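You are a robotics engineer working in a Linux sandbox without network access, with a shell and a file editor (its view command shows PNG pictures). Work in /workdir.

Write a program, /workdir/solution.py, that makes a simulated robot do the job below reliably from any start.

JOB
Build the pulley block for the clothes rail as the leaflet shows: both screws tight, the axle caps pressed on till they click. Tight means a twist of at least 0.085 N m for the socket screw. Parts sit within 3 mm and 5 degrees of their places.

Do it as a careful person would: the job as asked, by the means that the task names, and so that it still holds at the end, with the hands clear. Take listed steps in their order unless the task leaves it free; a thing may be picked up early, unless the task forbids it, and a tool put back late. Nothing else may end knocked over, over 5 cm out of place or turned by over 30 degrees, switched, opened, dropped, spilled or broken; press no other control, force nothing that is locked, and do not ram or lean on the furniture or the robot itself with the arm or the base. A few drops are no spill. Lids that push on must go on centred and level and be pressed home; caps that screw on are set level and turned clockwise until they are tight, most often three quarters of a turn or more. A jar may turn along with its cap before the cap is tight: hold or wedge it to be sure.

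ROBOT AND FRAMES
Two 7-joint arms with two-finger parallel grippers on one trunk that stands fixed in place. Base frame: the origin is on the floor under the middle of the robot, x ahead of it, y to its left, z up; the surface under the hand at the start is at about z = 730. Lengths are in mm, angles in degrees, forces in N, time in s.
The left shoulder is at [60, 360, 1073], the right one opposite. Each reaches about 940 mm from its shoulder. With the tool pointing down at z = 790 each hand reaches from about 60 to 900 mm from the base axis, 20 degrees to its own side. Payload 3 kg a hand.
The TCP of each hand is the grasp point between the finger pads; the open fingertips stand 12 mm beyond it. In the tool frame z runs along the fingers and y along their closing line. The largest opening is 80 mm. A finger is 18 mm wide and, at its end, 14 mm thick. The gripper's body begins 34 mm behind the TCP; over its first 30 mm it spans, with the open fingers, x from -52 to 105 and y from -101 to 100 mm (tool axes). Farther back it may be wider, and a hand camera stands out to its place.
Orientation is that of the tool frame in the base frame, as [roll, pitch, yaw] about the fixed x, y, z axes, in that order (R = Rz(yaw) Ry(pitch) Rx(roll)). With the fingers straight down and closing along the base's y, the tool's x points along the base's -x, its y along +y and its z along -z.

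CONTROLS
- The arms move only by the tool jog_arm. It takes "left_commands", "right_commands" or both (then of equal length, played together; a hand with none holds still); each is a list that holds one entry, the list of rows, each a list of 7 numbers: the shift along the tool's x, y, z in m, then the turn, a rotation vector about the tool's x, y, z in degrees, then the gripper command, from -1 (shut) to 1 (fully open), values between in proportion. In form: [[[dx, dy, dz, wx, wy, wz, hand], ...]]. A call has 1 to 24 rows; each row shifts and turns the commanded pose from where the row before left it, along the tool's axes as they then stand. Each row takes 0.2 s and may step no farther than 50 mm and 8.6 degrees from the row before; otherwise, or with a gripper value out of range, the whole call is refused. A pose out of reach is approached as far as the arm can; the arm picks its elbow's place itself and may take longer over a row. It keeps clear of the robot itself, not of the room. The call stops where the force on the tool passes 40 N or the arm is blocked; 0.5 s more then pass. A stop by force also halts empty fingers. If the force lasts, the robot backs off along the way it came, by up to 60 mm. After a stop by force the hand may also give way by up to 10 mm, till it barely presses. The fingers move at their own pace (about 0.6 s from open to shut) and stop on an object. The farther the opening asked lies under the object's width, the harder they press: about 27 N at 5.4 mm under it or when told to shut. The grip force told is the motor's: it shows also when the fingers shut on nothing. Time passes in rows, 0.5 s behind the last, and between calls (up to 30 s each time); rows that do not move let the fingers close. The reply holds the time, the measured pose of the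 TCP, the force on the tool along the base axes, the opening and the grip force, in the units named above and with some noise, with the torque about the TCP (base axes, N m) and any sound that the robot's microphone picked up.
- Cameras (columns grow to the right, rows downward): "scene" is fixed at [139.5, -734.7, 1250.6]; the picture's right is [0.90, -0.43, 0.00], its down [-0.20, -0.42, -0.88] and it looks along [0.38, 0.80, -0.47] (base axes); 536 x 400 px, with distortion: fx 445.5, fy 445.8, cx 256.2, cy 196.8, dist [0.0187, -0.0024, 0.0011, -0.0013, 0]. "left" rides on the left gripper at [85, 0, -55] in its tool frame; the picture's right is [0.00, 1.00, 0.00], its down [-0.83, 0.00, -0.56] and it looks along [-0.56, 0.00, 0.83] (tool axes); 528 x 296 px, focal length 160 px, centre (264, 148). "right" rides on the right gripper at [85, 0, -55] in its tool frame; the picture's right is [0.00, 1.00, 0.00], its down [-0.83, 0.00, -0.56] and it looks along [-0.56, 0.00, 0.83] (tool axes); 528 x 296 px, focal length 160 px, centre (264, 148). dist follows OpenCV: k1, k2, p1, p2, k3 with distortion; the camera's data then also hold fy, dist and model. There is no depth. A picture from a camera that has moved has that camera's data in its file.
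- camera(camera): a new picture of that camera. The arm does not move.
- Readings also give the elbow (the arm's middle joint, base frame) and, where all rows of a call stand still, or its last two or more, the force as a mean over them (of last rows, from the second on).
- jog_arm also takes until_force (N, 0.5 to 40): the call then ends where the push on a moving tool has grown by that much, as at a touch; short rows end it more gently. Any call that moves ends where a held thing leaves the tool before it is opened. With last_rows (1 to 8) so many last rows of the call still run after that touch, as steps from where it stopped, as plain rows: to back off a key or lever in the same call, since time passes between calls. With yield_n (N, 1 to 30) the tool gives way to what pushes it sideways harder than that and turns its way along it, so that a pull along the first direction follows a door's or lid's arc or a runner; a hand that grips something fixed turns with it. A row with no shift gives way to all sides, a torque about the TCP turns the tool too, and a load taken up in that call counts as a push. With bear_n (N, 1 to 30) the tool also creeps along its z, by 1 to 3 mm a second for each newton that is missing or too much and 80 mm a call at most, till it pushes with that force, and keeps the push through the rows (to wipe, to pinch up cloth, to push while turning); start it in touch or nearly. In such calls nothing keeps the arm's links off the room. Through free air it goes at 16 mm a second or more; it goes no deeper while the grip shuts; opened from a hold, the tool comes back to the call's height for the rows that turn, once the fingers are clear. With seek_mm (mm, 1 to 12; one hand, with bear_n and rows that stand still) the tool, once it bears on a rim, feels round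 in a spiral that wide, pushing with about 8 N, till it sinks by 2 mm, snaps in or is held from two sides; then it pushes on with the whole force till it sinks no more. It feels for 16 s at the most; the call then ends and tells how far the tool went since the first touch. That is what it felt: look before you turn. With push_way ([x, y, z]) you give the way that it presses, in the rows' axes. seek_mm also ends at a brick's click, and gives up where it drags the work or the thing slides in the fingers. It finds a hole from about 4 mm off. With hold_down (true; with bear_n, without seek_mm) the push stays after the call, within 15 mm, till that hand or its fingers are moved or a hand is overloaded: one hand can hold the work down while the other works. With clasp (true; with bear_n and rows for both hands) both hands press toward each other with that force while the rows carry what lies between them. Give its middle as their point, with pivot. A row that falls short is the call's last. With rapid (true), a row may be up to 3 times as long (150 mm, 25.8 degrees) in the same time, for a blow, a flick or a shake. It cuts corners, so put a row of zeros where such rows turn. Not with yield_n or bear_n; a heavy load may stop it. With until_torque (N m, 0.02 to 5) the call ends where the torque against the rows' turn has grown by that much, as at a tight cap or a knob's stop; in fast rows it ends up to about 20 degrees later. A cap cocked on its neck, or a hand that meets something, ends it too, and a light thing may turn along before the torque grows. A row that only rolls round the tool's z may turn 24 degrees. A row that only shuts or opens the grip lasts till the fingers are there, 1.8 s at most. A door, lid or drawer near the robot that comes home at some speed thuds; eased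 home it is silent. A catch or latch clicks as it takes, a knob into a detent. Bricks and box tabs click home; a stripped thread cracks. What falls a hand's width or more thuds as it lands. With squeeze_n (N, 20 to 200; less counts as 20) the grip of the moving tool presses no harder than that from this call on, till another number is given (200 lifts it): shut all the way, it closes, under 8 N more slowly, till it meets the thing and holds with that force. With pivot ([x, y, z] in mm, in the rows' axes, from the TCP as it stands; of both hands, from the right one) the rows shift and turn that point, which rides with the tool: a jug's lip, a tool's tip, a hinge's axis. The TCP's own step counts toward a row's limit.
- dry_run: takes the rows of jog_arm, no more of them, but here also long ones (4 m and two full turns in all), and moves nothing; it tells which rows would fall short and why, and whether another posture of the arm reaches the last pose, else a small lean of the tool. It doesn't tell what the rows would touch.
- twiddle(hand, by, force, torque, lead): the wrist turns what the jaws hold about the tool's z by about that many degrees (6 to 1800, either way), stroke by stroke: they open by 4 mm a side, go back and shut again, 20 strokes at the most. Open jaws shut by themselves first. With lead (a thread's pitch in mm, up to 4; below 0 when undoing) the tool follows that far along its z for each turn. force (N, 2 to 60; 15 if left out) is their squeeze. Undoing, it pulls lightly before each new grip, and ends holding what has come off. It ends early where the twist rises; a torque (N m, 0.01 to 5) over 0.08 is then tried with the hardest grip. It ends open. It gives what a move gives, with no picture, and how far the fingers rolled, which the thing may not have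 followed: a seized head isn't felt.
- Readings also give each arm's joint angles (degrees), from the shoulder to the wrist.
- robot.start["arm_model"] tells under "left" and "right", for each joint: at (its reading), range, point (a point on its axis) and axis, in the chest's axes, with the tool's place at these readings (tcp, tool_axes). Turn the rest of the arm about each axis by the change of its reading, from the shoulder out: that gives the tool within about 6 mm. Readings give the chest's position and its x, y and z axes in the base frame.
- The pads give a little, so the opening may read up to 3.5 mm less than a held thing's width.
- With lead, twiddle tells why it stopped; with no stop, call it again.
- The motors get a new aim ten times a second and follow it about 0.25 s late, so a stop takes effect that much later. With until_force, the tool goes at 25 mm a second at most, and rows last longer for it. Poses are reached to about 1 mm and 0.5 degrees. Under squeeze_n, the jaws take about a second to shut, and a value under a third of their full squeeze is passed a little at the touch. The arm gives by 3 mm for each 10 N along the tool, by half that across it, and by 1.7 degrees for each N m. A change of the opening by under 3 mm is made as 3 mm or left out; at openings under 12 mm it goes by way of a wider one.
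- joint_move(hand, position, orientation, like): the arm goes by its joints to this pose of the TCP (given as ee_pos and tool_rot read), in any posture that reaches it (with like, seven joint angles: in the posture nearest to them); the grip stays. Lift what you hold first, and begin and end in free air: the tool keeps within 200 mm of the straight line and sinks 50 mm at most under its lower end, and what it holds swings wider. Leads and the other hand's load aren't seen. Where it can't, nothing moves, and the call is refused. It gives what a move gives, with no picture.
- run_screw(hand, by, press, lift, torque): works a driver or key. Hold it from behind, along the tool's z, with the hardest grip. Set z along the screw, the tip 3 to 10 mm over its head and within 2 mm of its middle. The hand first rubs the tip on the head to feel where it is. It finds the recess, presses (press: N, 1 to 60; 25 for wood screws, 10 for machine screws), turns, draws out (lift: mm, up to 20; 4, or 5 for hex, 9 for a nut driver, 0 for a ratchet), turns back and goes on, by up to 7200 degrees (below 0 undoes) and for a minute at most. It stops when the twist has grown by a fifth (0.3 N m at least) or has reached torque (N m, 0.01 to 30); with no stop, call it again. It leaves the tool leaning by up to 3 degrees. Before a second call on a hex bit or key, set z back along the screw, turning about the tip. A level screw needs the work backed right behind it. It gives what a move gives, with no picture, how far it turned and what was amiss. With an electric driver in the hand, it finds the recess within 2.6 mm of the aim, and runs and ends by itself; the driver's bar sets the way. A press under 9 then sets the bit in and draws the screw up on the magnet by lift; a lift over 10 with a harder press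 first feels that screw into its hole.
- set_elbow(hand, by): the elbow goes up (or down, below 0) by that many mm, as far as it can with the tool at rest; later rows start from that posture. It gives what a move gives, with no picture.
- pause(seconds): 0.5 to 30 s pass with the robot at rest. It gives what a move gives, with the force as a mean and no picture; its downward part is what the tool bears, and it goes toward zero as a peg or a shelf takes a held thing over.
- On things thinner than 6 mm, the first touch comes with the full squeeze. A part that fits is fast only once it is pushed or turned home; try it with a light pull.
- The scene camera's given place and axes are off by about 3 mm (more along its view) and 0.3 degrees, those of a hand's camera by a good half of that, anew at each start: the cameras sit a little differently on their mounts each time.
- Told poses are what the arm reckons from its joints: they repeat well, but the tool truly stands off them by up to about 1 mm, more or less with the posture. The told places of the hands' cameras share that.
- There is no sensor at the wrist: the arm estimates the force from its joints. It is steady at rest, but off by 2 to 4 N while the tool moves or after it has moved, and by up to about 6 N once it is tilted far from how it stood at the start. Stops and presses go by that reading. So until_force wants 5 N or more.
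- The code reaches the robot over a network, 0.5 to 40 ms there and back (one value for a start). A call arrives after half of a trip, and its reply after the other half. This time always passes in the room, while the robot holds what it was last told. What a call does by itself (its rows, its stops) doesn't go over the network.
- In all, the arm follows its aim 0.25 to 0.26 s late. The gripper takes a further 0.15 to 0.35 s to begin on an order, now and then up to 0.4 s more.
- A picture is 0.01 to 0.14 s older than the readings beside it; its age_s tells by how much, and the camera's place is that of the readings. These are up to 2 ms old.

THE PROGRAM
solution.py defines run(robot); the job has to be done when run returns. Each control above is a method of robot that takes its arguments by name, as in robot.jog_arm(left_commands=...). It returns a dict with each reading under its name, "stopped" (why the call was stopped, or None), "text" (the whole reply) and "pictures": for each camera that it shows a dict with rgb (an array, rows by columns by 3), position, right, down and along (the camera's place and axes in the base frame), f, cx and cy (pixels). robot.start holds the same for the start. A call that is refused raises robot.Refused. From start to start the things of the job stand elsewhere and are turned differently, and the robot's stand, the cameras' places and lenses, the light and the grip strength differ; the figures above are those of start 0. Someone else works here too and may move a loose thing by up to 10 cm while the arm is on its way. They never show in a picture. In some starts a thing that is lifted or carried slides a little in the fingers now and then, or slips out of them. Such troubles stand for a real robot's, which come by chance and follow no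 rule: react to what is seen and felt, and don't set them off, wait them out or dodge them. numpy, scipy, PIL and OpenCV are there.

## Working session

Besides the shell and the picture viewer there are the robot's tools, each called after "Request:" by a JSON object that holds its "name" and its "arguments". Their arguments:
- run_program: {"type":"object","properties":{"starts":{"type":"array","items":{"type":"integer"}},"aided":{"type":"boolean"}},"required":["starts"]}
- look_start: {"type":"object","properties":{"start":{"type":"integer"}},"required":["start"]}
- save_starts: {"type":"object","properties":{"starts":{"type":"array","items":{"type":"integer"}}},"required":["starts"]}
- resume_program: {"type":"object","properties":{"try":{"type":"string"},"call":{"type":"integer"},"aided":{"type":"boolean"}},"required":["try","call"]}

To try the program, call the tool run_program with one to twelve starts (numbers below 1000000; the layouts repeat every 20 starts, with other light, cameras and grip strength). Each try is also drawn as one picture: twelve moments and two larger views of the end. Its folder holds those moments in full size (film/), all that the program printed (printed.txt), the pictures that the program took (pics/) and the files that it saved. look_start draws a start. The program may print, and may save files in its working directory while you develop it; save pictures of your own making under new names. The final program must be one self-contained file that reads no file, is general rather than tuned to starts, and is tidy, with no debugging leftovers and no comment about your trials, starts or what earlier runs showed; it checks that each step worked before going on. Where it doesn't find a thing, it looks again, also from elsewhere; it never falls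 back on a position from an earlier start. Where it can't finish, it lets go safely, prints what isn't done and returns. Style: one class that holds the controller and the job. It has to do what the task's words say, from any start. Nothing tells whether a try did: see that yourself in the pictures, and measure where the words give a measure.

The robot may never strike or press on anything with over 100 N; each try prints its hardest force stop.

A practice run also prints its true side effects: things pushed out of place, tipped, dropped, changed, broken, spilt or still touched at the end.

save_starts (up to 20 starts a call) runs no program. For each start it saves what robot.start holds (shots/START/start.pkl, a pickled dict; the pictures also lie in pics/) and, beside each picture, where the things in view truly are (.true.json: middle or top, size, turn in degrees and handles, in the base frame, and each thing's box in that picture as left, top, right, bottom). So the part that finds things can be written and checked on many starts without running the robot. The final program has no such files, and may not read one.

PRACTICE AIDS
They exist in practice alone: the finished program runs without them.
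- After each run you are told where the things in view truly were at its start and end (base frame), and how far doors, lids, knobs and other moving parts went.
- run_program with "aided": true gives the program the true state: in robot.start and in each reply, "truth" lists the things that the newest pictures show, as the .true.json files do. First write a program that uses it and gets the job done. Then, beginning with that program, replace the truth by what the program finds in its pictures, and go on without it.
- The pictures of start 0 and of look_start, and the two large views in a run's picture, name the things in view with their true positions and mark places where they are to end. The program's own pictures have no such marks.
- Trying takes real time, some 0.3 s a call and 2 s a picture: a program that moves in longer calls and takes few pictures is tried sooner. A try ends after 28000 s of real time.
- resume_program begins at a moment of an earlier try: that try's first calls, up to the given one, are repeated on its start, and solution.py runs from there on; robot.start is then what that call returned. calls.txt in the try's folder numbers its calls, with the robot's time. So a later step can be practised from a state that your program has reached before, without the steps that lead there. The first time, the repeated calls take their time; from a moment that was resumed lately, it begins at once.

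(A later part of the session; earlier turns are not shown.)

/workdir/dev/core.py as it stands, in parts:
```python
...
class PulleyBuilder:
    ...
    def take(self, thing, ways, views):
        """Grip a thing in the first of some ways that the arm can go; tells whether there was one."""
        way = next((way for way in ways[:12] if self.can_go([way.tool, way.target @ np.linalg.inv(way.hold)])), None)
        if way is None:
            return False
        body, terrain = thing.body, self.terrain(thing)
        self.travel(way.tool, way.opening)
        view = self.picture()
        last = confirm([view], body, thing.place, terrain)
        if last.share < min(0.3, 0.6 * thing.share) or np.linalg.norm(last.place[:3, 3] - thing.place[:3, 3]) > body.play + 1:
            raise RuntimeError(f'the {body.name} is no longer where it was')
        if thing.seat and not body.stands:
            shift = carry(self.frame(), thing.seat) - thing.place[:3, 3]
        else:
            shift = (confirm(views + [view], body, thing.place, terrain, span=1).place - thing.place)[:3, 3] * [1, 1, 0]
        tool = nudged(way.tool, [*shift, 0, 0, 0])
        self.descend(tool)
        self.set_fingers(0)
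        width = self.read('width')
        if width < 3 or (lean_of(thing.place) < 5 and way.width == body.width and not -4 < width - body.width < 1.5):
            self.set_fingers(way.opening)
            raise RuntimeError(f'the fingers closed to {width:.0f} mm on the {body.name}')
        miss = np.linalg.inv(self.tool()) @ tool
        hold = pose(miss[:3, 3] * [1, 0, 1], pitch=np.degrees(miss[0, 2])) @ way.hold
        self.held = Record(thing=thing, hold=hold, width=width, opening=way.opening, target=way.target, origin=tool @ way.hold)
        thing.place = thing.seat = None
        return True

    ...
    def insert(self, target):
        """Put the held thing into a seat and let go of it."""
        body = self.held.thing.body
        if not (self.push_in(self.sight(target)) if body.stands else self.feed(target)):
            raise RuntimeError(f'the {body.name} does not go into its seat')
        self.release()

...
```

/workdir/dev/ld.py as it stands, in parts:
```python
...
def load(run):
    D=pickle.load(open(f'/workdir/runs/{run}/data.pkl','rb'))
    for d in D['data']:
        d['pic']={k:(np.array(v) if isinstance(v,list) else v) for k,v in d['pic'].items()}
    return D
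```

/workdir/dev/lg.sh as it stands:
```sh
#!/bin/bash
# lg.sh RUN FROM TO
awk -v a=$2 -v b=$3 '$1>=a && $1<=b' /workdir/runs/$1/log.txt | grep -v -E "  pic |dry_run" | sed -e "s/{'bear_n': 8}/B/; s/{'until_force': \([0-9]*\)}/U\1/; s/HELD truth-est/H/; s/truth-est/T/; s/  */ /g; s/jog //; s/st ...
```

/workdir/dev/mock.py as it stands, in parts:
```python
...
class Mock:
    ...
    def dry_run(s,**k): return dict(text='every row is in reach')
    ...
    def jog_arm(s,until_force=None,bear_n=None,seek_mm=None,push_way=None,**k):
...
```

Request:
{"name": "run_program", "arguments": {"starts": [132,133,134,135,136,137,138,139,140,141,142,143], "aided": true}}

```text
start 132: the program ran to its end; ended at 1028 s after 595 calls; force stops 0; side effects: none; picture: runs/021_start132/film.png
truly, at the start (base frame, mm): upper cheek middle [623.0, -49.0, 758.0], turned -90.0 degrees; axle middle [445.0, 115.0, 769.0], turned -90.0 degrees; flanged bush middle [473.0, 252.0, 744.0], turned -38.0 degrees; large sheave middle [618.0, 82.0, 749.0], turned 177.0 degrees; axle middle [500.0, 115.0, 769.0], turned -90.0 degrees; flanged bush middle [368.0, -16.0, 751.0], turned -177.0 degrees; small sheave middle [607.0, 283.0, 737.0], turned -176.0 degrees; hanging eye middle [396.0, -173.0, 753.0], turned 113.0 degrees; spacer middle [322.0, -126.0, 753.0], turned -73.0 degrees; axle cap middle [355.0, -312.0, 748.0], turned 87.0 degrees; socket screw middle [495.0, -215.0, 769.0], turned -90.0 degrees; axle cap middle [370.0, -233.0, 748.0], turned 170.0 degrees; socket screw middle [545.0, -215.0, 769.0], turned -90.0 degrees; hex screwdriver middle [590.0, -305.0, 815.0], turned -90.0 degrees; lower cheek middle [525.0, -49.0, 748.0], turned -90.0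 degrees; pulley board middle [495.0, -50.0, 760.0], turned -90.0 degrees
truly, at the end (base frame, mm): upper cheek middle [525.0, -47.0, 778.0], turned -89.0 degrees; flanged bush middle [473.0, 252.0, 744.0], turned -39.0 degrees; large sheave middle [618.0, 82.0, 749.0], turned 177.0 degrees; axle middle [525.0, -25.0, 769.0], turned -89.0 degrees; flanged bush middle [368.0, -16.0, 751.0], turned -177.0 degrees; small sheave middle [607.0, 283.0, 737.0], turned -176.0 degrees; hanging eye middle [524.0, 37.0, 761.0], turned -89.0 degrees; spacer middle [526.0, -115.0, 761.0], turned -65.0 degrees; axle cap middle [355.0, -312.0, 748.0], turned 87.0 degrees; socket screw middle [476.0, -160.0, 746.0], turned 140.0 degrees; axle cap middle [370.0, -233.0, 748.0], turned 170.0 degrees
axle:ok(85 s, 1) screw:FAIL(332 s, 3) driver:FAIL(331 s, 5)

start 133: the program ran to its end; ended at 918 s after 558 calls; force stops 0; side effects: none; picture: runs/021_start133/film.png
truly, at the start (base frame, mm): upper cheek middle [573.0, 51.0, 758.0], turned -90.0 degrees; axle middle [395.0, 215.0, 769.0], turned -90.0 degrees; flanged bush middle [382.0, 153.0, 751.0], turned 158.0 degrees; large sheave middle [593.0, 336.0, 749.0], turned 65.0 degrees; axle middle [450.0, 215.0, 769.0], turned -90.0 degrees; flanged bush middle [439.0, 329.0, 751.0], turned 38.0 degrees; small sheave middle [562.0, 212.0, 749.0], turned -105.0 degrees; hanging eye middle [330.0, 312.0, 753.0], turned -20.0 degrees; spacer middle [323.0, -146.0, 753.0], turned 150.0 degrees; axle cap middle [457.0, -64.0, 748.0], turned -85.0 degrees; socket screw middle [445.0, -115.0, 769.0], turned -90.0 degrees; axle cap middle [491.0, -309.0, 736.0], turned 163.0 degrees; socket screw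 middle [495.0, -115.0, 769.0], turned -90.0 degrees; hex screwdriver middle [540.0, -205.0, 815.0], turned -90.0 degrees; lower cheek middle [475.0, 51.0, 748.0], turned -90.0 degrees; pulley board middle [445.0, 50.0, 760.0], turned -90.0 degrees
truly, at the end (base frame, mm): upper cheek middle [475.0, 52.0, 778.0], turned -90.0 degrees; axle middle [475.0, 25.0, 769.0], turned -93.0 degrees; flanged bush middle [382.0, 153.0, 751.0], turned 158.0 degrees; large sheave middle [593.0, 336.0, 749.0], turned 65.0 degrees; flanged bush middle [439.0, 329.0, 751.0], turned 38.0 degrees; small sheave middle [562.0, 212.0, 749.0], turned -105.0 degrees; hanging eye middle [475.0, 137.0, 761.0], turned -90.0 degrees; spacer middle [475.0, -15.0, 761.0], turned 149.0 degrees; axle cap middle [453.0, -70.0, 748.0], turned -68.0 degrees; socket screw middle [475.0, -15.0, 772.0], turned 126.0 degrees; axle cap middle [491.0, -309.0, 736.0], turned 163.0 degrees; hex screwdriver middle [541.0, -203.0, 815.0], turned 180.0 degrees; lower cheek middle [475.0, 52.0, 748.0], turned -90.0 degrees; pulley board middle [445.0, 50.0, 760.0], turned -90.0 degrees; pulley leaflet middle [769.0, 102.0, 863.0], turned -94.0 degrees
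axle:ok(162 s, 1) screw:ok(282 s, 2) driver:ok(163 s, 1)

start 134: the program ran to its end; ended at 930 s after 577 calls; force stops 0; side effects: none; picture: runs/021_start134/film.png
truly, at the start (base frame, mm): upper cheek middle [573.0, 1.0, 758.0], turned -90.0 degrees; axle middle [395.0, 165.0, 769.0], turned -90.0 degrees; flanged bush middle [366.0, 227.0, 751.0], turned -112.0 degrees; large sheave middle [554.0, 278.0, 749.0], turned -151.0 degrees; axle middle [450.0, 165.0, 769.0], turned -90.0 degrees; flanged bush middle [420.0, 118.0, 751.0], turned -33.0 degrees; small sheave middle [524.0, 162.0, 749.0], turned -175.0 degrees; hanging eye middle [335.0, 23.0, 753.0], turned -18.0 degrees; spacer middle [277.0, -87.0, 753.0], turned -175.0 degrees; axle cap middle [452.0, -338.0, 736.0], turned -138.0 degrees; socket screw middle [445.0, -165.0, 769.0], turned -90.0 degrees; axle cap middle [331.0, -204.0, 748.0], turned -107.0 degrees; socket screw middle [495.0, -165.0, 769.0], turned -90.0 degrees; hex screwdriver middle [540.0, -255.0, 815.0], turned -90.0 degrees; lower cheek middle [475.0, 1.0, 748.0], turned -90.0 degrees; pulley board middle [445.0, 0.0, 760.0], turned -90.0 degrees
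truly, at the end (base frame, mm): upper cheek middle [475.0, 0.0, 778.0], turned -91.0 degrees; axle middle [475.0, -26.0, 769.0], turned -106.0 degrees; flanged bush middle [366.0, 227.0, 751.0], turned -112.0 degrees; large sheave middle [554.0, 278.0, 749.0], turned -151.0 degrees; axle middle [475.0, 24.0, 769.0], turned -94.0 degrees; flanged bush middle [420.0, 118.0, 751.0], turned -33.0 degrees; small sheave middle [524.0, 162.0, 749.0], turned -175.0 degrees; hanging eye middle [476.0, 85.0, 761.0], turned -91.0 degrees; spacer middle [474.0, -67.0, 761.0], turned -176.0 degrees; axle cap middle [452.0, -338.0, 736.0], turned -138.0 degrees; socket screw middle [529.0, -111.0, 746.0], turned -30.0 degrees; axle cap middle [331.0, -204.0, 748.0], turned -107.0 degrees; socket screw middle [476.0, 70.0, 767.0], turned 91.0 degrees; hex screwdriver middle [540.0, -253.0, 815.0], turned -89.0 degrees; lower cheek middle [475.0, 1.0, 748.0], turned -91.0 degrees; pulley board middle [445.0, 0.0, 760.0], turned -90.0 degrees
axle:ok(74 s, 1) screw:FAIL(332 s, 3) driver:ok(212 s, 1)

start 135: the program ran to its end; ended at 1144 s after 805 calls; force stops 1, the hardest at 40 N; side effects: pulley driver is still touched; picture: runs/021_start135/film.png
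truly, at the start (base frame, mm): upper cheek middle [573.0, -49.0, 758.0], turned -90.0 degrees; axle middle [395.0, 115.0, 769.0], turned -90.0 degrees; flanged bush middle [356.0, 161.0, 751.0], turned 21.0 degrees; large sheave middle [603.0, 211.0, 749.0], turned 167.0 degrees; axle middle [450.0, 115.0, 769.0], turned -90.0 degrees; flanged bush middle [302.0, 128.0, 751.0], turned 160.0 degrees; small sheave middle [512.0, 136.0, 749.0], turned -179.0 degrees; hanging eye middle [455.0, 282.0, 741.0], turned 59.0 degrees; spacer middle [397.0, 24.0, 753.0], turned 46.0 degrees; axle cap middle [350.0, -170.0, 748.0], turned 127.0 degrees; socket screw middle [445.0, -215.0, 769.0], turned -90.0 degrees; axle cap middle [355.0, -387.0, 736.0], turned -93.0 degrees; socket screw middle [495.0, -215.0, 769.0], turned -90.0 degrees; hex screwdriver middle [540.0, -305.0, 815.0], turned -90.0 degrees; lower cheek middle [475.0, -49.0, 748.0], turned -90.0 degrees; pulley leaflet middle [786.0, -4.0, 863.0], turned -88.0 degrees
truly, at the end (base frame, mm): upper cheek middle [475.0, -50.0, 778.0], turned -91.0 degrees; axle middle [475.0, -76.0, 769.0], turned -78.0 degrees; large sheave middle [603.0, 211.0, 749.0], turned 167.0 degrees; axle middle [475.0, -26.0, 769.0], turned -80.0 degrees; small sheave middle [512.0, 136.0, 749.0], turned -179.0 degrees; hanging eye middle [476.0, 35.0, 761.0], turned -90.0 degrees; spacer middle [475.0, -116.0, 761.0], turned 42.0 degrees; axle cap middle [344.0, -183.0, 748.0], turned 125.0 degrees; socket screw middle [474.0, -116.0, 772.0], turned 30.0 degrees; axle cap middle [355.0, -387.0, 736.0], turned -93.0 degrees; socket screw middle [475.0, 20.0, 767.0], turned 102.0 degrees; hex screwdriver middle [382.0,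 -230.0, 776.0], turned -124.0 degrees; pulley board middle [445.0, -50.0, 760.0], turned -90.0 degrees; lower cheek middle [475.0, -49.0, 748.0], turned -90.0 degrees
n step
    b.travel(tool_pose((330, 400 * SIDES[b.hand], 800))); b.set_fingers(60)
    ~~~~~~~~^^^^^^^^^^^^^^^^^^^^^^^^^^^^^^^^^^^^^^^^^^^^
  File "solution.py", line 1258, in travel
    raise RuntimeError(f'the {self.hand} hand did not get through')
RuntimeError: the right hand did not get through

start 136: the program ran to its end; ended at 894 s after 636 calls; force stops 0; side effects: none; picture: runs/021_start136/film.png
truly, at the start (base frame, mm): upper cheek middle [573.0, -49.0, 758.0], turned -90.0 degrees; axle middle [395.0, 115.0, 769.0], turned -90.0 degrees; flanged bush middle [294.0, -57.0, 751.0], turned -65.0 degrees; large sheave middle [580.0, 257.0, 744.0], turned 126.0 degrees; axle middle [450.0, 115.0, 769.0], turned -90.0 degrees; flanged bush middle [331.0, 106.0, 751.0], turned -30.0 degrees; small sheave middle [565.0, 179.0, 749.0], turned -124.0 degrees; hanging eye middle [335.0, 181.0, 753.0], turned -5.0 degrees; spacer middle [435.0, 262.0, 740.0], turned -3.0 degrees; axle cap middle [372.0, -185.0, 748.0], turned -47.0 degrees; socket screw middle [445.0, -215.0, 769.0], turned -90.0 degrees; axle cap middle [393.0, -146.0, 748.0], turned -122.0 degrees; socket screw middle [495.0, -215.0, 769.0], turned -90.0 degrees; hex screwdriver middle [540.0, -305.0, 815.0], turned -90.0 degrees; lower cheek middle [475.0, -49.0, 748.0], turned -90.0 degrees; pulley leaflet middle [776.0, -161.0, 863.0], turned -83.0 degrees
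truly, at the end (base frame, mm): upper cheek middle [475.0, -48.0, 778.0], turned -91.0 degrees; axle middle [475.0, -75.0, 769.0], turned 11.0 degrees; flanged bush middle [294.0, -57.0, 751.0], turned -65.0 degrees; large sheave middle [580.0, 258.0, 744.0], turned 126.0 degrees; axle middle [475.0, -25.0, 769.0], turned -88.0 degrees; flanged bush middle [331.0, 106.0, 751.0], turned -30.0 degrees; small sheave middle [565.0, 179.0, 749.0], turned -124.0 degrees; spacer middle [475.0, -115.0, 761.0], turned -30.0 degrees; axle cap middle [368.0, -191.0, 748.0], turned -53.0 degrees; socket screw middle [445.0, -215.0, 769.0], turned -90.0 degrees; axle cap middle [382.0, -176.0, 748.0], turned -121.0 degrees; socket screw middle [475.0, 21.0, 772.0], turned -88.0 degrees; hex screwdriver middle [540.0, -304.0, 815.0], turned -25.0 degrees; pulley leaflet middle [776.0, -161.0, 863.0], turned -83.0 degrees; lower cheek middle [475.0, -48.0, 748.0], turned -90.0 degrees; pulley board middle [445.0, -50.0, 760.0], turned -90.0 degrees
axle:ok(176 s, 2) screw:ok(149 s, 1) driver:ok(179 s, 1)

start 137: the program ran to its end; ended at 471 s after 335 calls; force stops 0; side effects: none; picture: runs/021_start137/film.png
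truly, at the start (base frame, mm): upper cheek middle [573.0, -49.0, 758.0], turned -90.0 degrees; axle middle [395.0, 115.0, 769.0], turned -90.0 degrees; flanged bush middle [338.0, 37.0, 751.0], turned 24.0 degrees; large sheave middle [578.0, 256.0, 745.0], turned 159.0 degrees; axle middle [450.0, 115.0, 769.0], turned -90.0 degrees; flanged bush middle [473.0, 263.0, 739.0], turned -143.0 degrees; small sheave middle [580.0, -212.0, 749.0], turned 103.0 degrees; hanging eye middle [278.0, -13.0, 753.0], turned -91.0 degrees; spacer middle [425.0, -169.0, 753.0], turned 39.0 degrees; axle cap middle [333.0, -43.0, 748.0], turned -73.0 degrees; socket screw middle [445.0, -215.0, 769.0], turned -90.0 degrees; axle cap middle [336.0, -224.0, 748.0], turned -44.0 degrees; socket screw middle [495.0, -215.0, 769.0], turned -90.0 degrees; hex screwdriver middle [540.0, -305.0, 815.0], turned -90.0 degrees; lower cheek middle [475.0, -49.0, 748.0], turned -90.0 degrees; pulley board middle [445.0, -50.0, 760.0], turned -90.0 degrees
truly, at the end (base frame, mm): upper cheek middle [475.0, -49.0, 778.0], turned -90.0 degrees; axle middle [476.0, -76.0, 769.0], turned -90.0 degrees; flanged bush middle [338.0, 37.0, 751.0], turned 24.0 degrees; large sheave middle [578.0, 256.0, 745.0], turned 159.0 degrees; axle middle [475.0, -26.0, 769.0], turned -60.0 degrees; flanged bush middle [473.0, 263.0, 739.0], turned -143.0 degrees; small sheave middle [580.0, -212.0, 749.0], turned 103.0 degrees; hanging eye middle [476.0, 35.0, 761.0], turned -92.0 degrees; spacer middle [475.0, -116.0, 761.0], turned 35.0 degrees; axle cap middle [333.0, -43.0, 748.0], turned -73.0 degrees; socket screw middle [445.0, -215.0, 769.0], turned -90.0 degrees; axle cap middle [336.0, -224.0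, 748.0], turned -44.0 degrees; socket screw middle [377.0, -131.0, 746.0], turned -115.0 degrees; pulley board middle [445.0, -50.0, 760.0], turned -90.0 degrees; lower cheek middle [475.0, -49.0, 748.0], turned -90.0 degrees; hex screwdriver middle [540.0, -305.0, 815.0], turned -90.0 degrees
axle:ok(80 s, 1) screw:FAIL(186 s, 5) driver:FAIL(13 s, 5)

start 138: the program ran to its end; ended at 958 s after 578 calls; force stops 0; side effects: none; picture: runs/021_start138/film.png
truly, at the start (base frame, mm): upper cheek middle [673.0, 51.0, 758.0], turned -90.0 degrees; axle middle [495.0, 215.0, 769.0], turned -90.0 degrees; flanged bush middle [529.0, 366.0, 739.0], turned 32.0 degrees; large sheave middle [714.0, 360.0, 744.0], turned -59.0 degrees; axle middle [550.0, 215.0, 769.0], turned -90.0 degrees; flanged bush middle [449.0, 365.0, 739.0], turned 1.0 degrees; small sheave middle [691.0, 260.0, 749.0], turned 72.0 degrees; hanging eye middle [419.0, 109.0, 753.0], turned 123.0 degrees; spacer middle [493.0, -276.0, 741.0], turned 0.0 degrees; axle cap middle [407.0, -19.0, 748.0], turned 29.0 degrees; socket screw middle [545.0, -115.0, 769.0], turned -90.0 degrees; axle cap middle [495.0, -148.0, 748.0], turned 61.0 degrees; socket screw middle [595.0, -115.0, 769.0], turned -90.0 degrees; hex screwdriver middle [640.0, -205.0, 815.0], turned -90.0 degrees; lower cheek middle [575.0, 51.0, 748.0], turned -90.0 degrees; pulley board middle [545.0, 50.0, 760.0], turned -90.0 degrees
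truly, at the end (base frame, mm): upper cheek middle [579.0, 51.0, 778.0], turned -86.0 degrees; axle middle [436.0, -92.0, 747.0], turned -99.0 degrees; flanged bush middle [529.0, 366.0, 739.0], turned 32.0 degrees; large sheave middle [714.0, 360.0, 744.0], turned -59.0 degrees; axle middle [577.0, 74.0, 769.0], turned -100.0 degrees; flanged bush middle [449.0, 365.0, 739.0], turned 1.0 degrees; small sheave middle [691.0, 260.0, 749.0], turned 72.0 degrees; hanging eye middle [576.0, 135.0, 761.0], turned -90.0 degrees; spacer middle [574.0, -16.0, 761.0], turned 12.0 degrees; axle cap middle [407.0, -19.0, 748.0], turned 29.0 degrees; socket screw middle [570.0, -59.0, 750.0], turned -47.0 degrees; axle cap middle [495.0, -148.0, 748.0], turned 61.0 degrees; socket screw middle [576.0, 120.0, 767.0], turned 86.0 degrees; hex screwdriver middle [579.0, -87.0, 755.0], turned 89.0 degrees; pulley board middle [545.0, 50.0, 760.0], turned -90.0 degrees; lower cheek middle [575.0, 51.0, 748.0], turned -91.0 degrees
axle:FAIL(331 s, 1) screw:FAIL(185 s, 5) driver:FAIL(98 s, 5)

start 139: the program ran to its end; ended at 703 s after 404 calls; force stops 0; side effects: none; picture: runs/021_start139/film.png
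truly, at the start (base frame, mm): upper cheek middle [573.0, 51.0, 758.0], turned -90.0 degrees; axle middle [395.0, 215.0, 769.0], turned -90.0 degrees; flanged bush middle [481.0, 251.0, 751.0], turned 18.0 degrees; large sheave middle [562.0, 348.0, 747.0], turned 15.0 degrees; axle middle [450.0, 215.0, 769.0], turned -90.0 degrees; flanged bush middle [294.0, 84.0, 751.0], turned -95.0 degrees; small sheave middle [561.0, 193.0, 749.0], turned 144.0 degrees; hanging eye middle [321.0, 152.0, 753.0], turned 32.0 degrees; spacer middle [447.0, 176.0, 753.0], turned 166.0 degrees; axle cap middle [421.0, 67.0, 748.0], turned 48.0 degrees; socket screw middle [445.0, -115.0, 769.0], turned -90.0 degrees; axle cap middle [327.0, -188.0, 748.0], turned -112.0 degrees; socket screw middle [495.0, -115.0, 769.0], turned -90.0 degrees; hex screwdriver middle [540.0, -205.0, 815.0], turned -90.0 degrees; lower cheek middle [475.0, 51.0, 748.0], turned -90.0 degrees; pulley board middle [445.0, 50.0, 760.0], turned -90.0 degrees
truly, at the end (base frame, mm): upper cheek middle [475.0, 52.0, 778.0], turned -91.0 degrees; axle middle [475.0, 25.0, 769.0], turned -94.0 degrees; flanged bush middle [481.0, 251.0, 751.0], turned 18.0 degrees; large sheave middle [562.0, 348.0, 747.0], turned 15.0 degrees; axle middle [476.0, 75.0, 769.0], turned -90.0 degrees; flanged bush middle [294.0, 84.0, 751.0], turned -95.0 degrees; small sheave middle [561.0, 193.0, 749.0], turned 144.0 degrees; hanging eye middle [476.0, 137.0, 761.0], turned -90.0 degrees; axle cap middle [421.0, 67.0, 748.0], turned 49.0 degrees; socket screw middle [475.0, -15.0, 772.0], turned 125.0 degrees; axle cap middle [327.0, -188.0, 748.0], turned -112.0 degrees; socket screw middle [476.0, 121.0, 767.0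], turned 93.0 degrees; hex screwdriver middle [533.0, -37.0, 755.0], turned 6.0 degrees; lower cheek middle [475.0, 52.0, 748.0], turned -90.0 degrees; pulley board middle [445.0, 50.0, 760.0], turned -90.0 degrees; pulley leaflet middle [763.0, 178.0, 863.0], turned -94.0 degrees
axle:ok(108 s, 1) screw:ok(113 s, 1) driver:FAIL(174 s, 5)

start 140: the program ran to its end; ended at 860 s after 547 calls; force stops 0; side effects: none; picture: runs/021_start140/film.png
truly, at the start (base frame, mm): upper cheek middle [573.0, 1.0, 758.0], turned -90.0 degrees; axle middle [395.0, 165.0, 769.0], turned -90.0 degrees; flanged bush middle [277.0, 128.0, 751.0], turned 54.0 degrees; large sheave middle [606.0, 285.0, 749.0], turned -171.0 degrees; axle middle [450.0, 165.0, 769.0], turned -90.0 degrees; flanged bush middle [376.0, -12.0, 751.0], turned 100.0 degrees; small sheave middle [585.0, 192.0, 749.0], turned 137.0 degrees; hanging eye middle [471.0, 339.0, 741.0], turned -49.0 degrees; spacer middle [364.0, -314.0, 741.0], turned 142.0 degrees; axle cap middle [306.0, -115.0, 748.0], turned -177.0 degrees; socket screw middle [445.0, -165.0, 769.0], turned -90.0 degrees; axle cap middle [483.0, -209.0, 748.0], turned 33.0 degrees; socket screw middle [495.0, -165.0, 769.0], turned -90.0 degrees; hex screwdriver middle [540.0, -255.0, 815.0], turned -90.0 degrees; pulley leaflet middle [768.0, -39.0, 863.0], turned -86.0 degrees; lower cheek middle [475.0, 1.0, 748.0], turned -90.0 degrees
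truly, at the end (base frame, mm): upper cheek middle [475.0, 1.0, 778.0], turned -90.0 degrees; axle middle [475.0, -26.0, 769.0], turned -88.0 degrees; flanged bush middle [277.0, 128.0, 751.0], turned 54.0 degrees; large sheave middle [606.0, 285.0, 749.0], turned -171.0 degrees; axle middle [475.0, 24.0, 769.0], turned 80.0 degrees; flanged bush middle [376.0, -12.0, 751.0], turned 100.0 degrees; small sheave middle [585.0, 192.0, 749.0], turned 137.0 degrees; hanging eye middle [475.0, 85.0, 761.0], turned -90.0 degrees; spacer middle [475.0, -67.0, 761.0], turned 134.0 degrees; axle cap middle [306.0, -115.0, 748.0], turned -177.0 degrees; socket screw middle [476.0, -66.0, 772.0], turned -119.0 degrees; axle cap middle [483.0, -209.0, 748.0], turned 33.0 degrees; socket screw middle [475.0, 70.0, 767.0], turned 86.0 degrees; hex screwdriver middle [538.0, -255.0, 815.0], turned 177.0 degrees; lower cheek middle [475.0, 1.0, 748.0], turned -90.0 degrees; pulley board middle [445.0, 0.0, 760.0], turned -90.0 degrees
axle:ok(185 s, 1) screw:ok(160 s, 1) driver:ok(205 s, 1)

start 141: the program ran to its end; ended at 996 s after 614 calls; force stops 0; side effects: none; picture: runs/021_start141/film.png
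truly, at the start (base frame, mm): upper cheek middle [573.0, 1.0, 758.0], turned -90.0 degrees; axle middle [395.0, 165.0, 769.0], turned -90.0 degrees; flanged bush middle [376.0, 312.0, 739.0], turned 106.0 degrees; large sheave middle [607.0, 289.0, 749.0], turned -106.0 degrees; axle middle [450.0, 165.0, 769.0], turned -90.0 degrees; flanged bush middle [302.0, 29.0, 751.0], turned -95.0 degrees; small sheave middle [524.0, 324.0, 737.0], turned -62.0 degrees; hanging eye middle [304.0, 122.0, 753.0], turned -144.0 degrees; spacer middle [305.0, -99.0, 753.0], turned 123.0 degrees; axle cap middle [381.0, -210.0, 748.0], turned 69.0 degrees; socket screw middle [445.0, -165.0, 769.0], turned -90.0 degrees; axle cap middle [461.0, -346.0, 736.0], turned -120.0 degrees; socket screw middle [495.0, -165.0, 769.0], turned -90.0 degrees; hex screwdriver middle [540.0, -255.0, 815.0], turned -90.0 degrees; lower cheek middle [475.0, 1.0, 748.0], turned -90.0 degrees; pulley board middle [445.0, 0.0, 760.0], turned -90.0 degrees
truly, at the end (base frame, mm): upper cheek middle [476.0, 1.0, 778.0], turned -91.0 degrees; axle middle [475.0, -26.0, 769.0], turned -89.0 degrees; flanged bush middle [376.0, 312.0, 739.0], turned 106.0 degrees; large sheave middle [607.0, 289.0, 749.0], turned -106.0 degrees; axle middle [476.0, 24.0, 769.0], turned -79.0 degrees; flanged bush middle [302.0, 29.0, 751.0], turned -95.0 degrees; small sheave middle [524.0, 324.0, 737.0], turned -62.0 degrees; hanging eye middle [477.0, 85.0, 761.0], turned -91.0 degrees; axle cap middle [381.0, -210.0, 748.0], turned 69.0 degrees; socket screw middle [580.0, -140.0, 746.0], turned 163.0 degrees; axle cap middle [461.0, -346.0, 736.0], turned -120.0 degrees; socket screw middle [476.0, 70.0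, 767.0], turned 106.0 degrees; hex screwdriver middle [540.0, -253.0, 815.0], turned -97.0 degrees; pulley leaflet middle [771.0, -23.0, 863.0], turned -85.0 degrees; lower cheek middle [475.0, 1.0, 748.0], turned -91.0 degrees; pulley board middle [445.0, 0.0, 760.0], turned -90.0 degrees
axle:ok(46 s, 1) screw:FAIL(330 s, 2) driver:ok(213 s, 3)

start 142: the program ran to its end; ended at 300 s after 238 calls; force stops 0; side effects: none; picture: runs/021_start142/film.png
truly, at the start (base frame, mm): upper cheek middle [573.0, -49.0, 758.0], turned -90.0 degrees; axle middle [395.0, 115.0, 769.0], turned -90.0 degrees; flanged bush middle [274.0, 46.0, 751.0], turned -74.0 degrees; large sheave middle [568.0, 109.0, 749.0], turned 171.0 degrees; axle middle [450.0, 115.0, 769.0], turned -90.0 degrees; flanged bush middle [417.0, 182.0, 751.0], turned 142.0 degrees; small sheave middle [610.0, 182.0, 749.0], turned 125.0 degrees; hanging eye middle [298.0, -100.0, 753.0], turned 65.0 degrees; spacer middle [307.0, -291.0, 753.0], turned 124.0 degrees; axle cap middle [379.0, -403.0, 736.0], turned 23.0 degrees; socket screw middle [445.0, -215.0, 769.0], turned -90.0 degrees; axle cap middle [444.0, -391.0, 736.0], turned -114.0 degrees; socket screw middle [495.0, -215.0, 769.0], turned -90.0 degrees; hex screwdriver middle [540.0, -305.0, 815.0], turned -90.0 degrees; pulley leaflet middle [780.0, -155.0, 863.0], turned -86.0 degrees; lower cheek middle [475.0, -49.0, 748.0], turned -90.0 degrees
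truly, at the end (base frame, mm): upper cheek middle [573.0, -49.0, 758.0], turned -90.0 degrees; axle middle [395.0, 115.0, 769.0], turned 42.0 degrees; flanged bush middle [274.0, 46.0, 751.0], turned -74.0 degrees; large sheave middle [568.0, 109.0, 749.0], turned 171.0 degrees; axle middle [475.0, -26.0, 769.0], turned -89.0 degrees; flanged bush middle [417.0, 182.0, 751.0], turned 142.0 degrees; small sheave middle [610.0, 182.0, 749.0], turned 125.0 degrees; hanging eye middle [298.0, -100.0, 753.0], turned 65.0 degrees; spacer middle [307.0, -291.0, 753.0], turned 124.0 degrees; axle cap middle [379.0, -403.0, 736.0], turned 23.0 degrees; socket screw middle [445.0, -215.0, 769.0], turned -90.0 degrees; axle cap middle [444.0, -391.0, 736.0], turned -114.0 degrees; socket screw middle [495.0, -215.0, 769.0], turned -90.0 degrees; hex screwdriver middle [540.0, -305.0, 815.0], turned -90.0 degrees; lower cheek middle [475.0, -49.0, 748.0], turned -90.0 degrees; pulley board middle [445.0, -50.0, 760.0], turned -90.0 degrees
axle:FAIL(152 s, 5) part:FAIL(13 s, 5) part:FAIL(13 s, 5) cover:FAIL(13 s, 5) driver:FAIL(9 s, 5)

start 143: the program ran to its end; ended at 1273 s after 889 calls; force stops 0; side effects: none; picture: runs/021_start143/film.png
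truly, at the start (base frame, mm): upper cheek middle [573.0, 51.0, 758.0], turned -90.0 degrees; axle middle [395.0, 215.0, 769.0], turned -90.0 degrees; flanged bush middle [452.0, 392.0, 739.0], turned -77.0 degrees; large sheave middle [512.0, 306.0, 749.0], turned -34.0 degrees; axle middle [450.0, 215.0, 769.0], turned -90.0 degrees; flanged bush middle [296.0, 228.0, 751.0], turned 62.0 degrees; small sheave middle [593.0, 310.0, 749.0], turned -176.0 degrees; hanging eye middle [318.0, -23.0, 753.0], turned -77.0 degrees; spacer middle [352.0, -117.0, 753.0], turned 75.0 degrees; axle cap middle [491.0, -159.0, 748.0], turned -12.0 degrees; socket screw middle [445.0, -115.0, 769.0], turned -90.0 degrees; axle cap middle [308.0, -237.0, 748.0], turned -119.0 degrees; socket screw middle [495.0, -115.0, 769.0], turned -90.0 degrees; hex screwdriver middle [540.0, -205.0, 815.0], turned -90.0 degrees; pulley leaflet middle [783.0, 45.0, 863.0], turned -84.0 degrees; lower cheek middle [475.0, 51.0, 748.0], turned -90.0 degrees
truly, at the end (base frame, mm): upper cheek middle [477.0, 52.0, 778.0], turned -88.0 degrees; axle middle [477.0, 25.0, 769.0], turned -78.0 degrees; flanged bush middle [452.0, 392.0, 739.0], turned -77.0 degrees; large sheave middle [512.0, 306.0, 749.0], turned -34.0 degrees; axle middle [476.0, 74.0, 769.0], turned -76.0 degrees; small sheave middle [593.0, 310.0, 749.0], turned -176.0 degrees; hanging eye middle [476.0, 136.0, 761.0], turned -90.0 degrees; axle cap middle [491.0, -159.0, 748.0], turned -12.0 degrees; socket screw middle [314.0, -406.0, 734.0], turned -102.0 degrees; axle cap middle [308.0, -237.0, 748.0], turned -119.0 degrees; socket screw middle [476.0, 121.0, 767.0], turned 110.0 degrees; hex screwdriver middle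 [419.0, -375.0, 743.0], turned 72.0 degrees
axle:ok(48 s, 1) screw:FAIL(331 s, 2) driver:ok(209 s, 2) return:FAIL(330 s, 2)
```

```bash
cd /workdir; for r in runs/021_*; do echo "$(basename $r | cut -c10-): $(grep SNAG $r/log.txt | grep -v DRILL | sed -e "s/SNAG//; s/RuntimeError//; s/the //g; s/socket //; s/hex screwdriver/drv/; s/is no longer where it was/gone/; s/TimeoutError.*/TO/; s/[()']//g; s/hand did not get through/thru/; s/does not go into its seat/noseat/" | awk '{$2=""; printf "%s;", $0}' | tr -s ' ' | cut -c1-330)"; done
```

```text
132: 331 screw gone;373 hand finds no room at screw;406 TO;460 drv is not to be found;501 drv is not to be found;542 drv is not to be found;583 drv is not to be found;597 TO;
133: 412 screw does not come to stand upright;
134: 302 fingertips missed screw;394 screw slipped from fingers;408 TO;
135: 190 upper cheek is not in its seat;505 drv noseat;616 drv noseat;724 drv noseat;804 TO;
136: 75 axle slipped from fingers;510 drv slipped from fingers;
137: 283 fingers closed to 0 mm on screw;308 right thru;311 right thru;314 right thru;317 right thru;320 right thru;323 right thru;326 right thru;329 right thru;332 right thru;335 right thru;
138: 273 TO;455 fingertips missed screw;473 hand finds no room at screw;493 fingertips missed screw;511 hand finds no room at screw;528 hand finds no room at screw;551 fingertips missed drv;558 fingertips missed drv;565 fingertips missed drv;572 fingertips missed drv;579 fingertips missed drv;
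139: 364 fingertips missed drv;371 fingertips missed drv;390 fingertips missed drv;397 fingertips missed drv;404 fingertips missed drv;
140: 
141: 295 hand finds no room at screw;384 TO;511 drv noseat;573 drv is not in its seat;
142: 167 left thru;169 left thru;170 left thru;173 left thru;174 left thru;177 left thru;180 left thru;183 left thru;186 left thru;189 left thru;192 left thru;195 left thru;198 left thru;201 left thru;204 left thru;207 left thru;210 left thru;213 left thru;216 left thru;219 left thru;222 left thru;225 left thru;227 left thru;229 left
143: 141 upper cheek noseat;391 screw does not come to stand upright;417 TO;572 drv noseat;681 drv noseat;788 drv noseat;887 TO;
```

```bash
cd /workdir; dev/lg.sh 021_start142 150 170 190 | grep -v -E "SIGHT|host|OVERL|FIND|FIT" | awk 'NR<4 || NR>8' | cut -c1-190| tail -16; echo; dev/lg.sh 021_start137 300 311 190 | tail -12; grep -E "^ *(16[5-7]) .*jog" runs/021_start142/log.txt | cut -c100-300; sed -n '165,167p' runs/021_start142/calls.txt | cut -c1-300
```

```text
 158 232.6 l 5 [392.3 115.4 818.5] [-75.2 -0.6 0.4] F [-0.9, 0.8, -0.7] w 9.4 H [0.6 0.5 0.3] tilt 1 yaw 41 
 159 232.6 sight axle tip [-0.8 -0.1 -0. ] lean 0.6 share 0.61 T [1.4 0.6 0.3] tilt 1 yaw 41
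 160 233.6 l 1 [394.5 114.7 809.6] [-74.7 -0.3 0. ] F [0.2, 0.9, -0.3] w 9.4 H [1.3 0.3 0.2] tilt 0 yaw 41 
 161 234.5 l 1 [394.4 114.7 809.7] [-74.7 -0.3 0. ] F [0.2, 0.9, -0.3] w 9.4 H [1.4 0.3 0.1] tilt 0 yaw 41 
 162 235.4 l 1 [394.4 114.7 809.6] [-74.7 -0.3 0. ] F [0.2, 0.9, -0.3] w 9.4 H [1.4 0.3 0.2] tilt 0 yaw 41 
 163 240.7 l 24 U6 [394.8 113.8 787.1] [-74.7 0. -0.4] F [0.2, 0.9, -1.3] w 9.4 H [1.1 1.1 -0.3] tilt 0 yaw 41 
 164 242.0 l 4 U6 [394.9 114. 783.8] [-74.7 0. -0.4] F [0.5, 1.4, 1.2] w 9.4 H [1. 0.9 -0. ] tilt 0 yaw 42 
 165 243.4 l 2 [394.9 114.2 782.8] [-74.7 0. -0.4] F [0.7, 1.3, -1.1] w 19.4 
 166 244.5 l 2 [393.5 114.8 812.3] [-74.7 -0.5 -0. ] F [0.4, -0.1, 0.2] w 19.4 
 167 245.2 l 5 [393.6 114.8 812.1] [-74.7 -0.4 -0. ] F [0.6, -0.1, 0.1] w 19.4 
 167 245.2 SNAG RuntimeError('the left hand did not get through')
 168 246.1 l 1 [393.5 115. 817.8] [-74.7 -0.4 -0. ] F [0.0, -0.2, -0.8] w 19.4 
 169 246.9 l 4 [393.4 115. 817.8] [-74.7 -0.4 -0. ] F [0.0, -0.1, -0.8] w 19.4 
 169 246.9 SNAG RuntimeError('the left hand did not get through')
 170 247.6 l 4 [393.9 104.4 819.3] [-77.2 -1. 0.8] F [-0.6, 0.8, 0.0] w 19.4 
 170 247.6 SNAG RuntimeError('the left hand did not get through')

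 306 448.2 SEARCH right 
 307 450.9 r 1 [236. -135.6 797.9] [119.7 -0. 0.1] F [-0.3, 2.9, -1.9] w 23.5 
 308 451.7 r 18 [237.4 -137.8 799.6] [118.8 -0. 0.1] F [-0.1, 3.2, -1.4] w 23.5 
 308 451.7 SNAG RuntimeError('the right hand did not get through')
 308 451.7 FIT right socket screw (0, 71, 772.5)
 308 451.7 FIND right socket screw
 309 452.4 r 1 [237.4 -137.8 799.5] [118.7 0. 0.1] F [0.0, 3.2, -1.4] w 23.5 
 310 453.2 r 1 [237.4 -137.8 799.5] [118.7 0. 0.1] F [0.0, 3.2, -1.4] w 23.5 
 311 453.9 r 18 [237.4 -137.8 799.5] [118.7 0. 0.1] F [0.0, 3.2, -1.4] w 23.5 
 311 453.9 SNAG RuntimeError('the right hand did not get through')
 311 453.9 FIT right socket screw (0, 71, 772.5)
 311 453.9 FIND right socket screw



165 243.4 s jog_arm
166 244.5 s jog_arm
167 245.2 s jog_arm
```

```bash
cd /workdir; grep -E "^ *(167|169|170|173) .*jog" runs/021_start142/log.txt | sed 's/.*Mz//' | cut -c1-150; grep -E "^ *(30[478]|311) .*jog" runs/021_start137/log.txt | sed 's/.*Mz//' | cut -c1-150;  dev/lg.sh 021_start137 272 307 170 | grep -E " r [0-9]|ways|trace|recog" | cut -c1-150 | tail -24; grep -h -o "stopped in row.*" runs/021*/log.txt | sed 's/row [0-9]*/row/' | cut -c1-100 | sort | uniq -c
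```

```text
 -0.03 w 19.4  
 0.01 w 19.4  
 0.07 w 19.4  
 -0.02 w 19.4  
 -0.23 w 23.5  
 -0.08 w 23.5  
 -0.09 w 23.5  
 272 388.2 recognise 2 socket screw [472.6 -126.2 780.3] moved lean 108 share 0.38 merit 0.9 [(108, 0.5), (109, 0.3), (87, -1.0)] T [-27.6 -88.8 -11.3
 272 388.2 recognise 2 socket screw [505.4 -90. 752.1] moved lean 87 share 0.55 merit 2.2 [(87, 1.4), (56, 1.4), (120, 0.8)] T [-128.4 -41. -6.1] tilt
 272 388.2 recognise 2 socket screw [469.4 54.3 757.1] moved lean 52 share 0.54 merit 2.2 [(87, 1.6), (63, 1.5), (104, 1.3)] T [-92.4 -185.3 -11.1] ti
 272 388.2 recognise 2 socket screw [503. 6.5 796.9] moved lean 135 share 0.32 merit 0.2 [(106, 0.1), (87, -0.0), (87, -0.1)] T [-126. -137.5 -50.9] t
 276 398.2 recognise 2 socket screw [459.3 60.3 767.7] moved lean 99 share 0.48 merit 3.1 [(56, 2.5), (55, 2.4), (59, 2.2)] T [-82.3 -191.3 -21.7] til
 288 413.0 recognise 2 socket screw [457.8 52.9 764.2] moved lean 73 share 0.48 merit 2.9 [(54, 2.8), (87, 2.6), (87, 2.5)] T [-80.8 -183.9 -18.2] til
 291 423.0 r 15 [464.2 -77.8 874.5] [-43.4 -0. -0.3] F [1.4, 1.3, -1.4] w 23.5 
 293 426.2 r 13 [461.2 -116.5 874.6] [36.5 0. -0. ] F [1.7, 2.9, -0.5] w 23.5 
 295 429.3 r 13 [499.5 -125.2 874.6] [116.3 -0.2 -0.3] F [-0.3, 1.7, -1.3] w 23.5 
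 297 432.5 r 13 [514.7 -90.3 874.4] [196.5 0.1 0.1] F [1.1, 0.1, -0.6] w 23.5 
 298 432.5 trace [379.4 -128.5 745.6] lean 90 yaw -7 score 3.35 T [96.6 52.5 23.4] tilt 0 yaw -90 truth-est [-2.4 -2.5 0.4] tilt 86 yaw -115
 299 435.4 r 10 [352.9 -106.7 799.1] [140.7 -0. 0. ] F [-0.9, 2.3, 0.9] w 23.5 
 301 438.7 r 14 [401.3 -101.1 799.2] [51.2 -0.2 0.2] F [0.6, 1.9, -0.7] w 23.5 
 302 438.7 recognise 2 socket screw [377.8 -131. 746.1] moved lean 87 share 0.32 merit 0.4 [(87, -0.1), (87, -1.0), (87, -1.0)] T [-0.8 0. -0.1] tilt 
 302 438.7 recognise 2 socket screw [495.5 138.7 762. ] moved lean 136 share 0.25 merit -0.5 [(123, -0.6), (133, -0.6), (40, -0.7)] T [-118.5 -269.7 -
 302 438.7 recognise 2 socket screw [403.9 -265.8 746.1] moved lean 87 share 0.12 merit -1.2 [(87, -1.2), (87, -1.2), (87, -1.3)] T [41.1 50.8 22.9] t
 302 438.7 recognise 2 socket screw [600.9 140.9 746.1] moved lean 87 share 0.03 merit -2.6 [(87, -2.6), (87, -2.7), (87, -2.7)] T [-223.9 -271.9 -0.1
 302 438.7 recognise 2 socket screw [593.7 260.4 751. ] moved lean 115 share 0.42 merit 0.6 [(87, -0.0), (87, -0.0), (87, -0.0)] T [-216.7 -391.4 -5. 
 302 438.7 recognise 2 socket screw [572.5 241.3 746.1] moved lean 87 share 0.47 merit 1.6 [(87, 1.1), (87, 1.1), (68, 0.6)] T [-195.5 -372.3 -0.1] ti
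 302 438.7 recognise 2 socket screw [254.1 -166.4 734. ] moved lean 87 share 0.71 merit 2.2 [(87, 2.1), (87, 1.7), (87, 1.0)] T [122.9 35.4 12. ] tilt
 303 444.9 r 6 [284.3 -148.7 787.5] [29.9 -0.1 -0.1] F [1.0, 2.3, 1.1] w 23.5 
 305 448.2 r 14 [236.1 -135.5 787.2] [119.8 -0. 0.1] F [0.8, 4.6, -1.3] w 23.5 
 306 448.2 recognise 2 socket screw [246.1 -166.2 753.2] moved lean 180 share 0.27 merit -0.5 [(54, -0.7), (124, -0.7), (139, -0.9)] T [130.9 35.2 -7.
 307 450.9 r 1 [236. -135.6 797.9] [119.7 -0. 0.1] F [-0.3, 2.9, -1.9] w 23.5 
      2 stopped in row (left hand): it sank and bears
      2 stopped in row (left hand): it sank and bears 
      1 stopped in row (left hand): it sank and bears a
      5 stopped in row (left hand): the force on the tool changed by as much as was asked; the co
     14 stopped in row (left hand): the force on the tool changed by as much as was asked; the com
     49 stopped in row (left hand): the force on the tool changed by as much as was asked; the commanded pos
      1 stopped in row (left hand): the held thing left the tool; the commanded pose is now the measured one
      1 stopped in row (right hand): it sank and bears
      1 stopped in row (right hand): the arm was blocked (arm near the robot's body); the commande
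     14 stopped in row (right hand): the force on the tool changed by as muc
    110 stopped in row (right hand): the force on the tool changed by as much
      2 stopped in row (right hand): the force on the tool changed by as much as was asked; the co
    364 stopped in row (right hand): the force on the tool changed by as much as was asked; the commanded po
      1 stopped in row (right hand): the force on the tool passed its limit a
      1 stopped in row (right hand): the held thing left the tool; the commanded pose is now the measu
      2 stopped in row (right hand): the held thing left the tool; the commanded pose is now the measured on
```

```bash
cd /workdir; ls runs/021_start142 | head; dev/lg.sh 021_start142 75 158 150 | grep -E " l [0-9]+ \[|ways|trace|SET_D|INSERT|DRAG" | cut -c1-95 | awk '/ways|trace|SET_D|INSERT|DRAG/ || $4>6' | tail -22 | cut -d' ' -f2,4-; python3 - <<'E'
import json,glob
f=sorted(glob.glob('/workdir/runs/021_start142/pics/*.json'))[-3:]; print(f); print(list(json.load(open(f[0])).keys()))
E
```

```text
calls.txt
crops0.jpg
film
film.png
log.txt
pics
pics.pkl
printed.txt
solution.py
96 l 7 [413.7 66.6 813.4] [-90.3 -30.5 -0.6] F [-0.3, -0.4, -1.4] w 25.3 
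99 ways 18 ('cost 16', ([-90.2, -30.4, -0.6]), ([-1.6, 35. , 0. ]), 'lean 80')
99 SET_DOWN left 
101 l 21 [391.9 27.7 789.4] [-1.7 34.9 -0. ] F [0.0, 0.3, 0.4] w 9.0 H [2.1 0.8 -3.4] ti
105 l 7 [408.1 26.8 811.7] [-1.3 0.1 0.1] F [0.1, 0.5, 0.1] w 19.0 
107 l 14 [372.3 -6.2 811.8] [-91.3 0.2 0.3] F [1.1, 0.9, -0.7] w 19.0 
109 l 18 [407.9 2.6 874.8] [32.4 0.2 -0.1] F [-1.4, 0.5, -1.0] w 24.0 
111 l 13 [413.1 41.1 874.2] [-47.4 -0.2 -0.1] F [0.1, 0.9, 0.0] w 24.0 
113 l 13 [451.7 42.7 874.9] [-127.2 -0. 0. ] F [-0.5, 1.4, -0.6] w 24.0 
115 l 13 [459.7 6.2 874.9] [-207.3 -0. -0.3] F [-0.5, 0.0, -0.6] w 24.0 
116 trace [373.4 26.9 749.1] lean 88 yaw -2 score 3.78 T [2.6 1.1 -2.1] tilt 90 yaw 88 t
117 l 7 [339.5 37. 801.9] [-196.8 -0. 0.1] F [-0.3, 1.1, 0.0] w 24.0 
119 l 12 [355. -2.7 801.8] [-122. 0.1 0.1] F [0.4, 0.2, -0.4] w 24.0 
122 l 10 [391.2 30. 788.4] [-178.1 -19.9 -0.2] F [0.2, 0.8, 0.2] w 24.0 
125 ways 54 ('cost 56', ([-178.1, -20. , 0. ]), ([-165.1, 70. , -0. ]), 'lean 0')
125 INSERT left 
127 l 18 [383.6 111.3 822.6] [-165.3 69.7 -0.5] F [-0.1, 2.8, -0.7] w 8.7 H [0.5 -0. 1.7
135 l 11 [360.1 109.8 821.5] [-171.4 0.3 0.2] F [0.8, 0.8, -1.3] w 18.7 
137 l 12 [381.7 88.6 819.4] [-114.8 0.1 0.6] F [0.3, -0.1, -1.8] w 18.7 
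150 ways 760 ('cost 1', ([-90.1, -0. , 0. ]), ([-90.1, -0. , 0. ]), 'lean 0')
156 ways 800 ('cost 2', ([-90.1, -0. , 0. ]), ([-75.1, -0. , 0. ]), 'lean 0')
156 INSERT left 
['/workdir/runs/021_start142/pics/179_left.json', '/workdir/runs/021_start142/pics/185_left.json', '/workdir/runs/021_start142/pics/199_left.json']
['position', 'right', 'down', 'along', 'f', 'cx', 'cy', 'age_s']
```

```bash
cd /workdir; cat > solution.py <<'E'
import numpy as np
def run(robot):
    import sys
    s = robot.start
    h = 'left' if s['left_ee_pos'][2] < s['right_ee_pos'][2] else 'right'
    def show(t, r):
        print(t, r[h + '_ee_pos'], r[h + '_tool_rot'], r[h + '_joint angles'], r[h + '_elbow'], 'STOP', r['stopped'], '|',
              [l[:250] for l in r['text'].split('\n') if not l.startswith((h + '_', 'right_', 'left_', 'chest', 'clock', 'truth'))])
    show('start', s)
    rows = [[0.02, 0, 0, 0, 0, 0, -0.5]] * 3
    show('x', robot.jog_arm(**{h + '_commands': [rows]}))
    rows = [[0, 0, -0.03, 0, 0, 0, -0.5]] * 4
    print(robot.dry_run(**{h + '_commands': [rows]})['text'][:400])
    show('up', robot.jog_arm(**{h + '_commands': [rows]}))
    show('elbow', robot.set_elbow(hand=h, by=300))
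    show('up', robot.jog_arm(**{h + '_commands': [rows]}))
    if 'arm_model' in s: print([j['range'] for j in s['arm_model'][h]['joints']] if 'joints' in s['arm_model'][h] else str(s['arm_model'][h])[:300])
E
python3 - <<'E'
import pickle,glob
s=pickle.load(open(glob.glob('/workdir/shots/*/start.pkl')[0],'rb')); m=s['arm_model']['left']
print([k for k in s if k.startswith('left')]); print(list(m) if isinstance(m,dict) else type(m)); print([j['range'] for j in m['joints']])
E
```

```text
['left_ee_pos', 'left_tool_rot', 'left_contact_force', 'left_moment', 'left_width', 'left_finger_force', 'left_joint angles', 'left_elbow']
['at', 'range', 'point', 'axis', 'slides', 'tcp', 'tool_axes']Traceback (most recent call last):
  File "<stdin>", line 3, in <module>
KeyError: 'joints'
```

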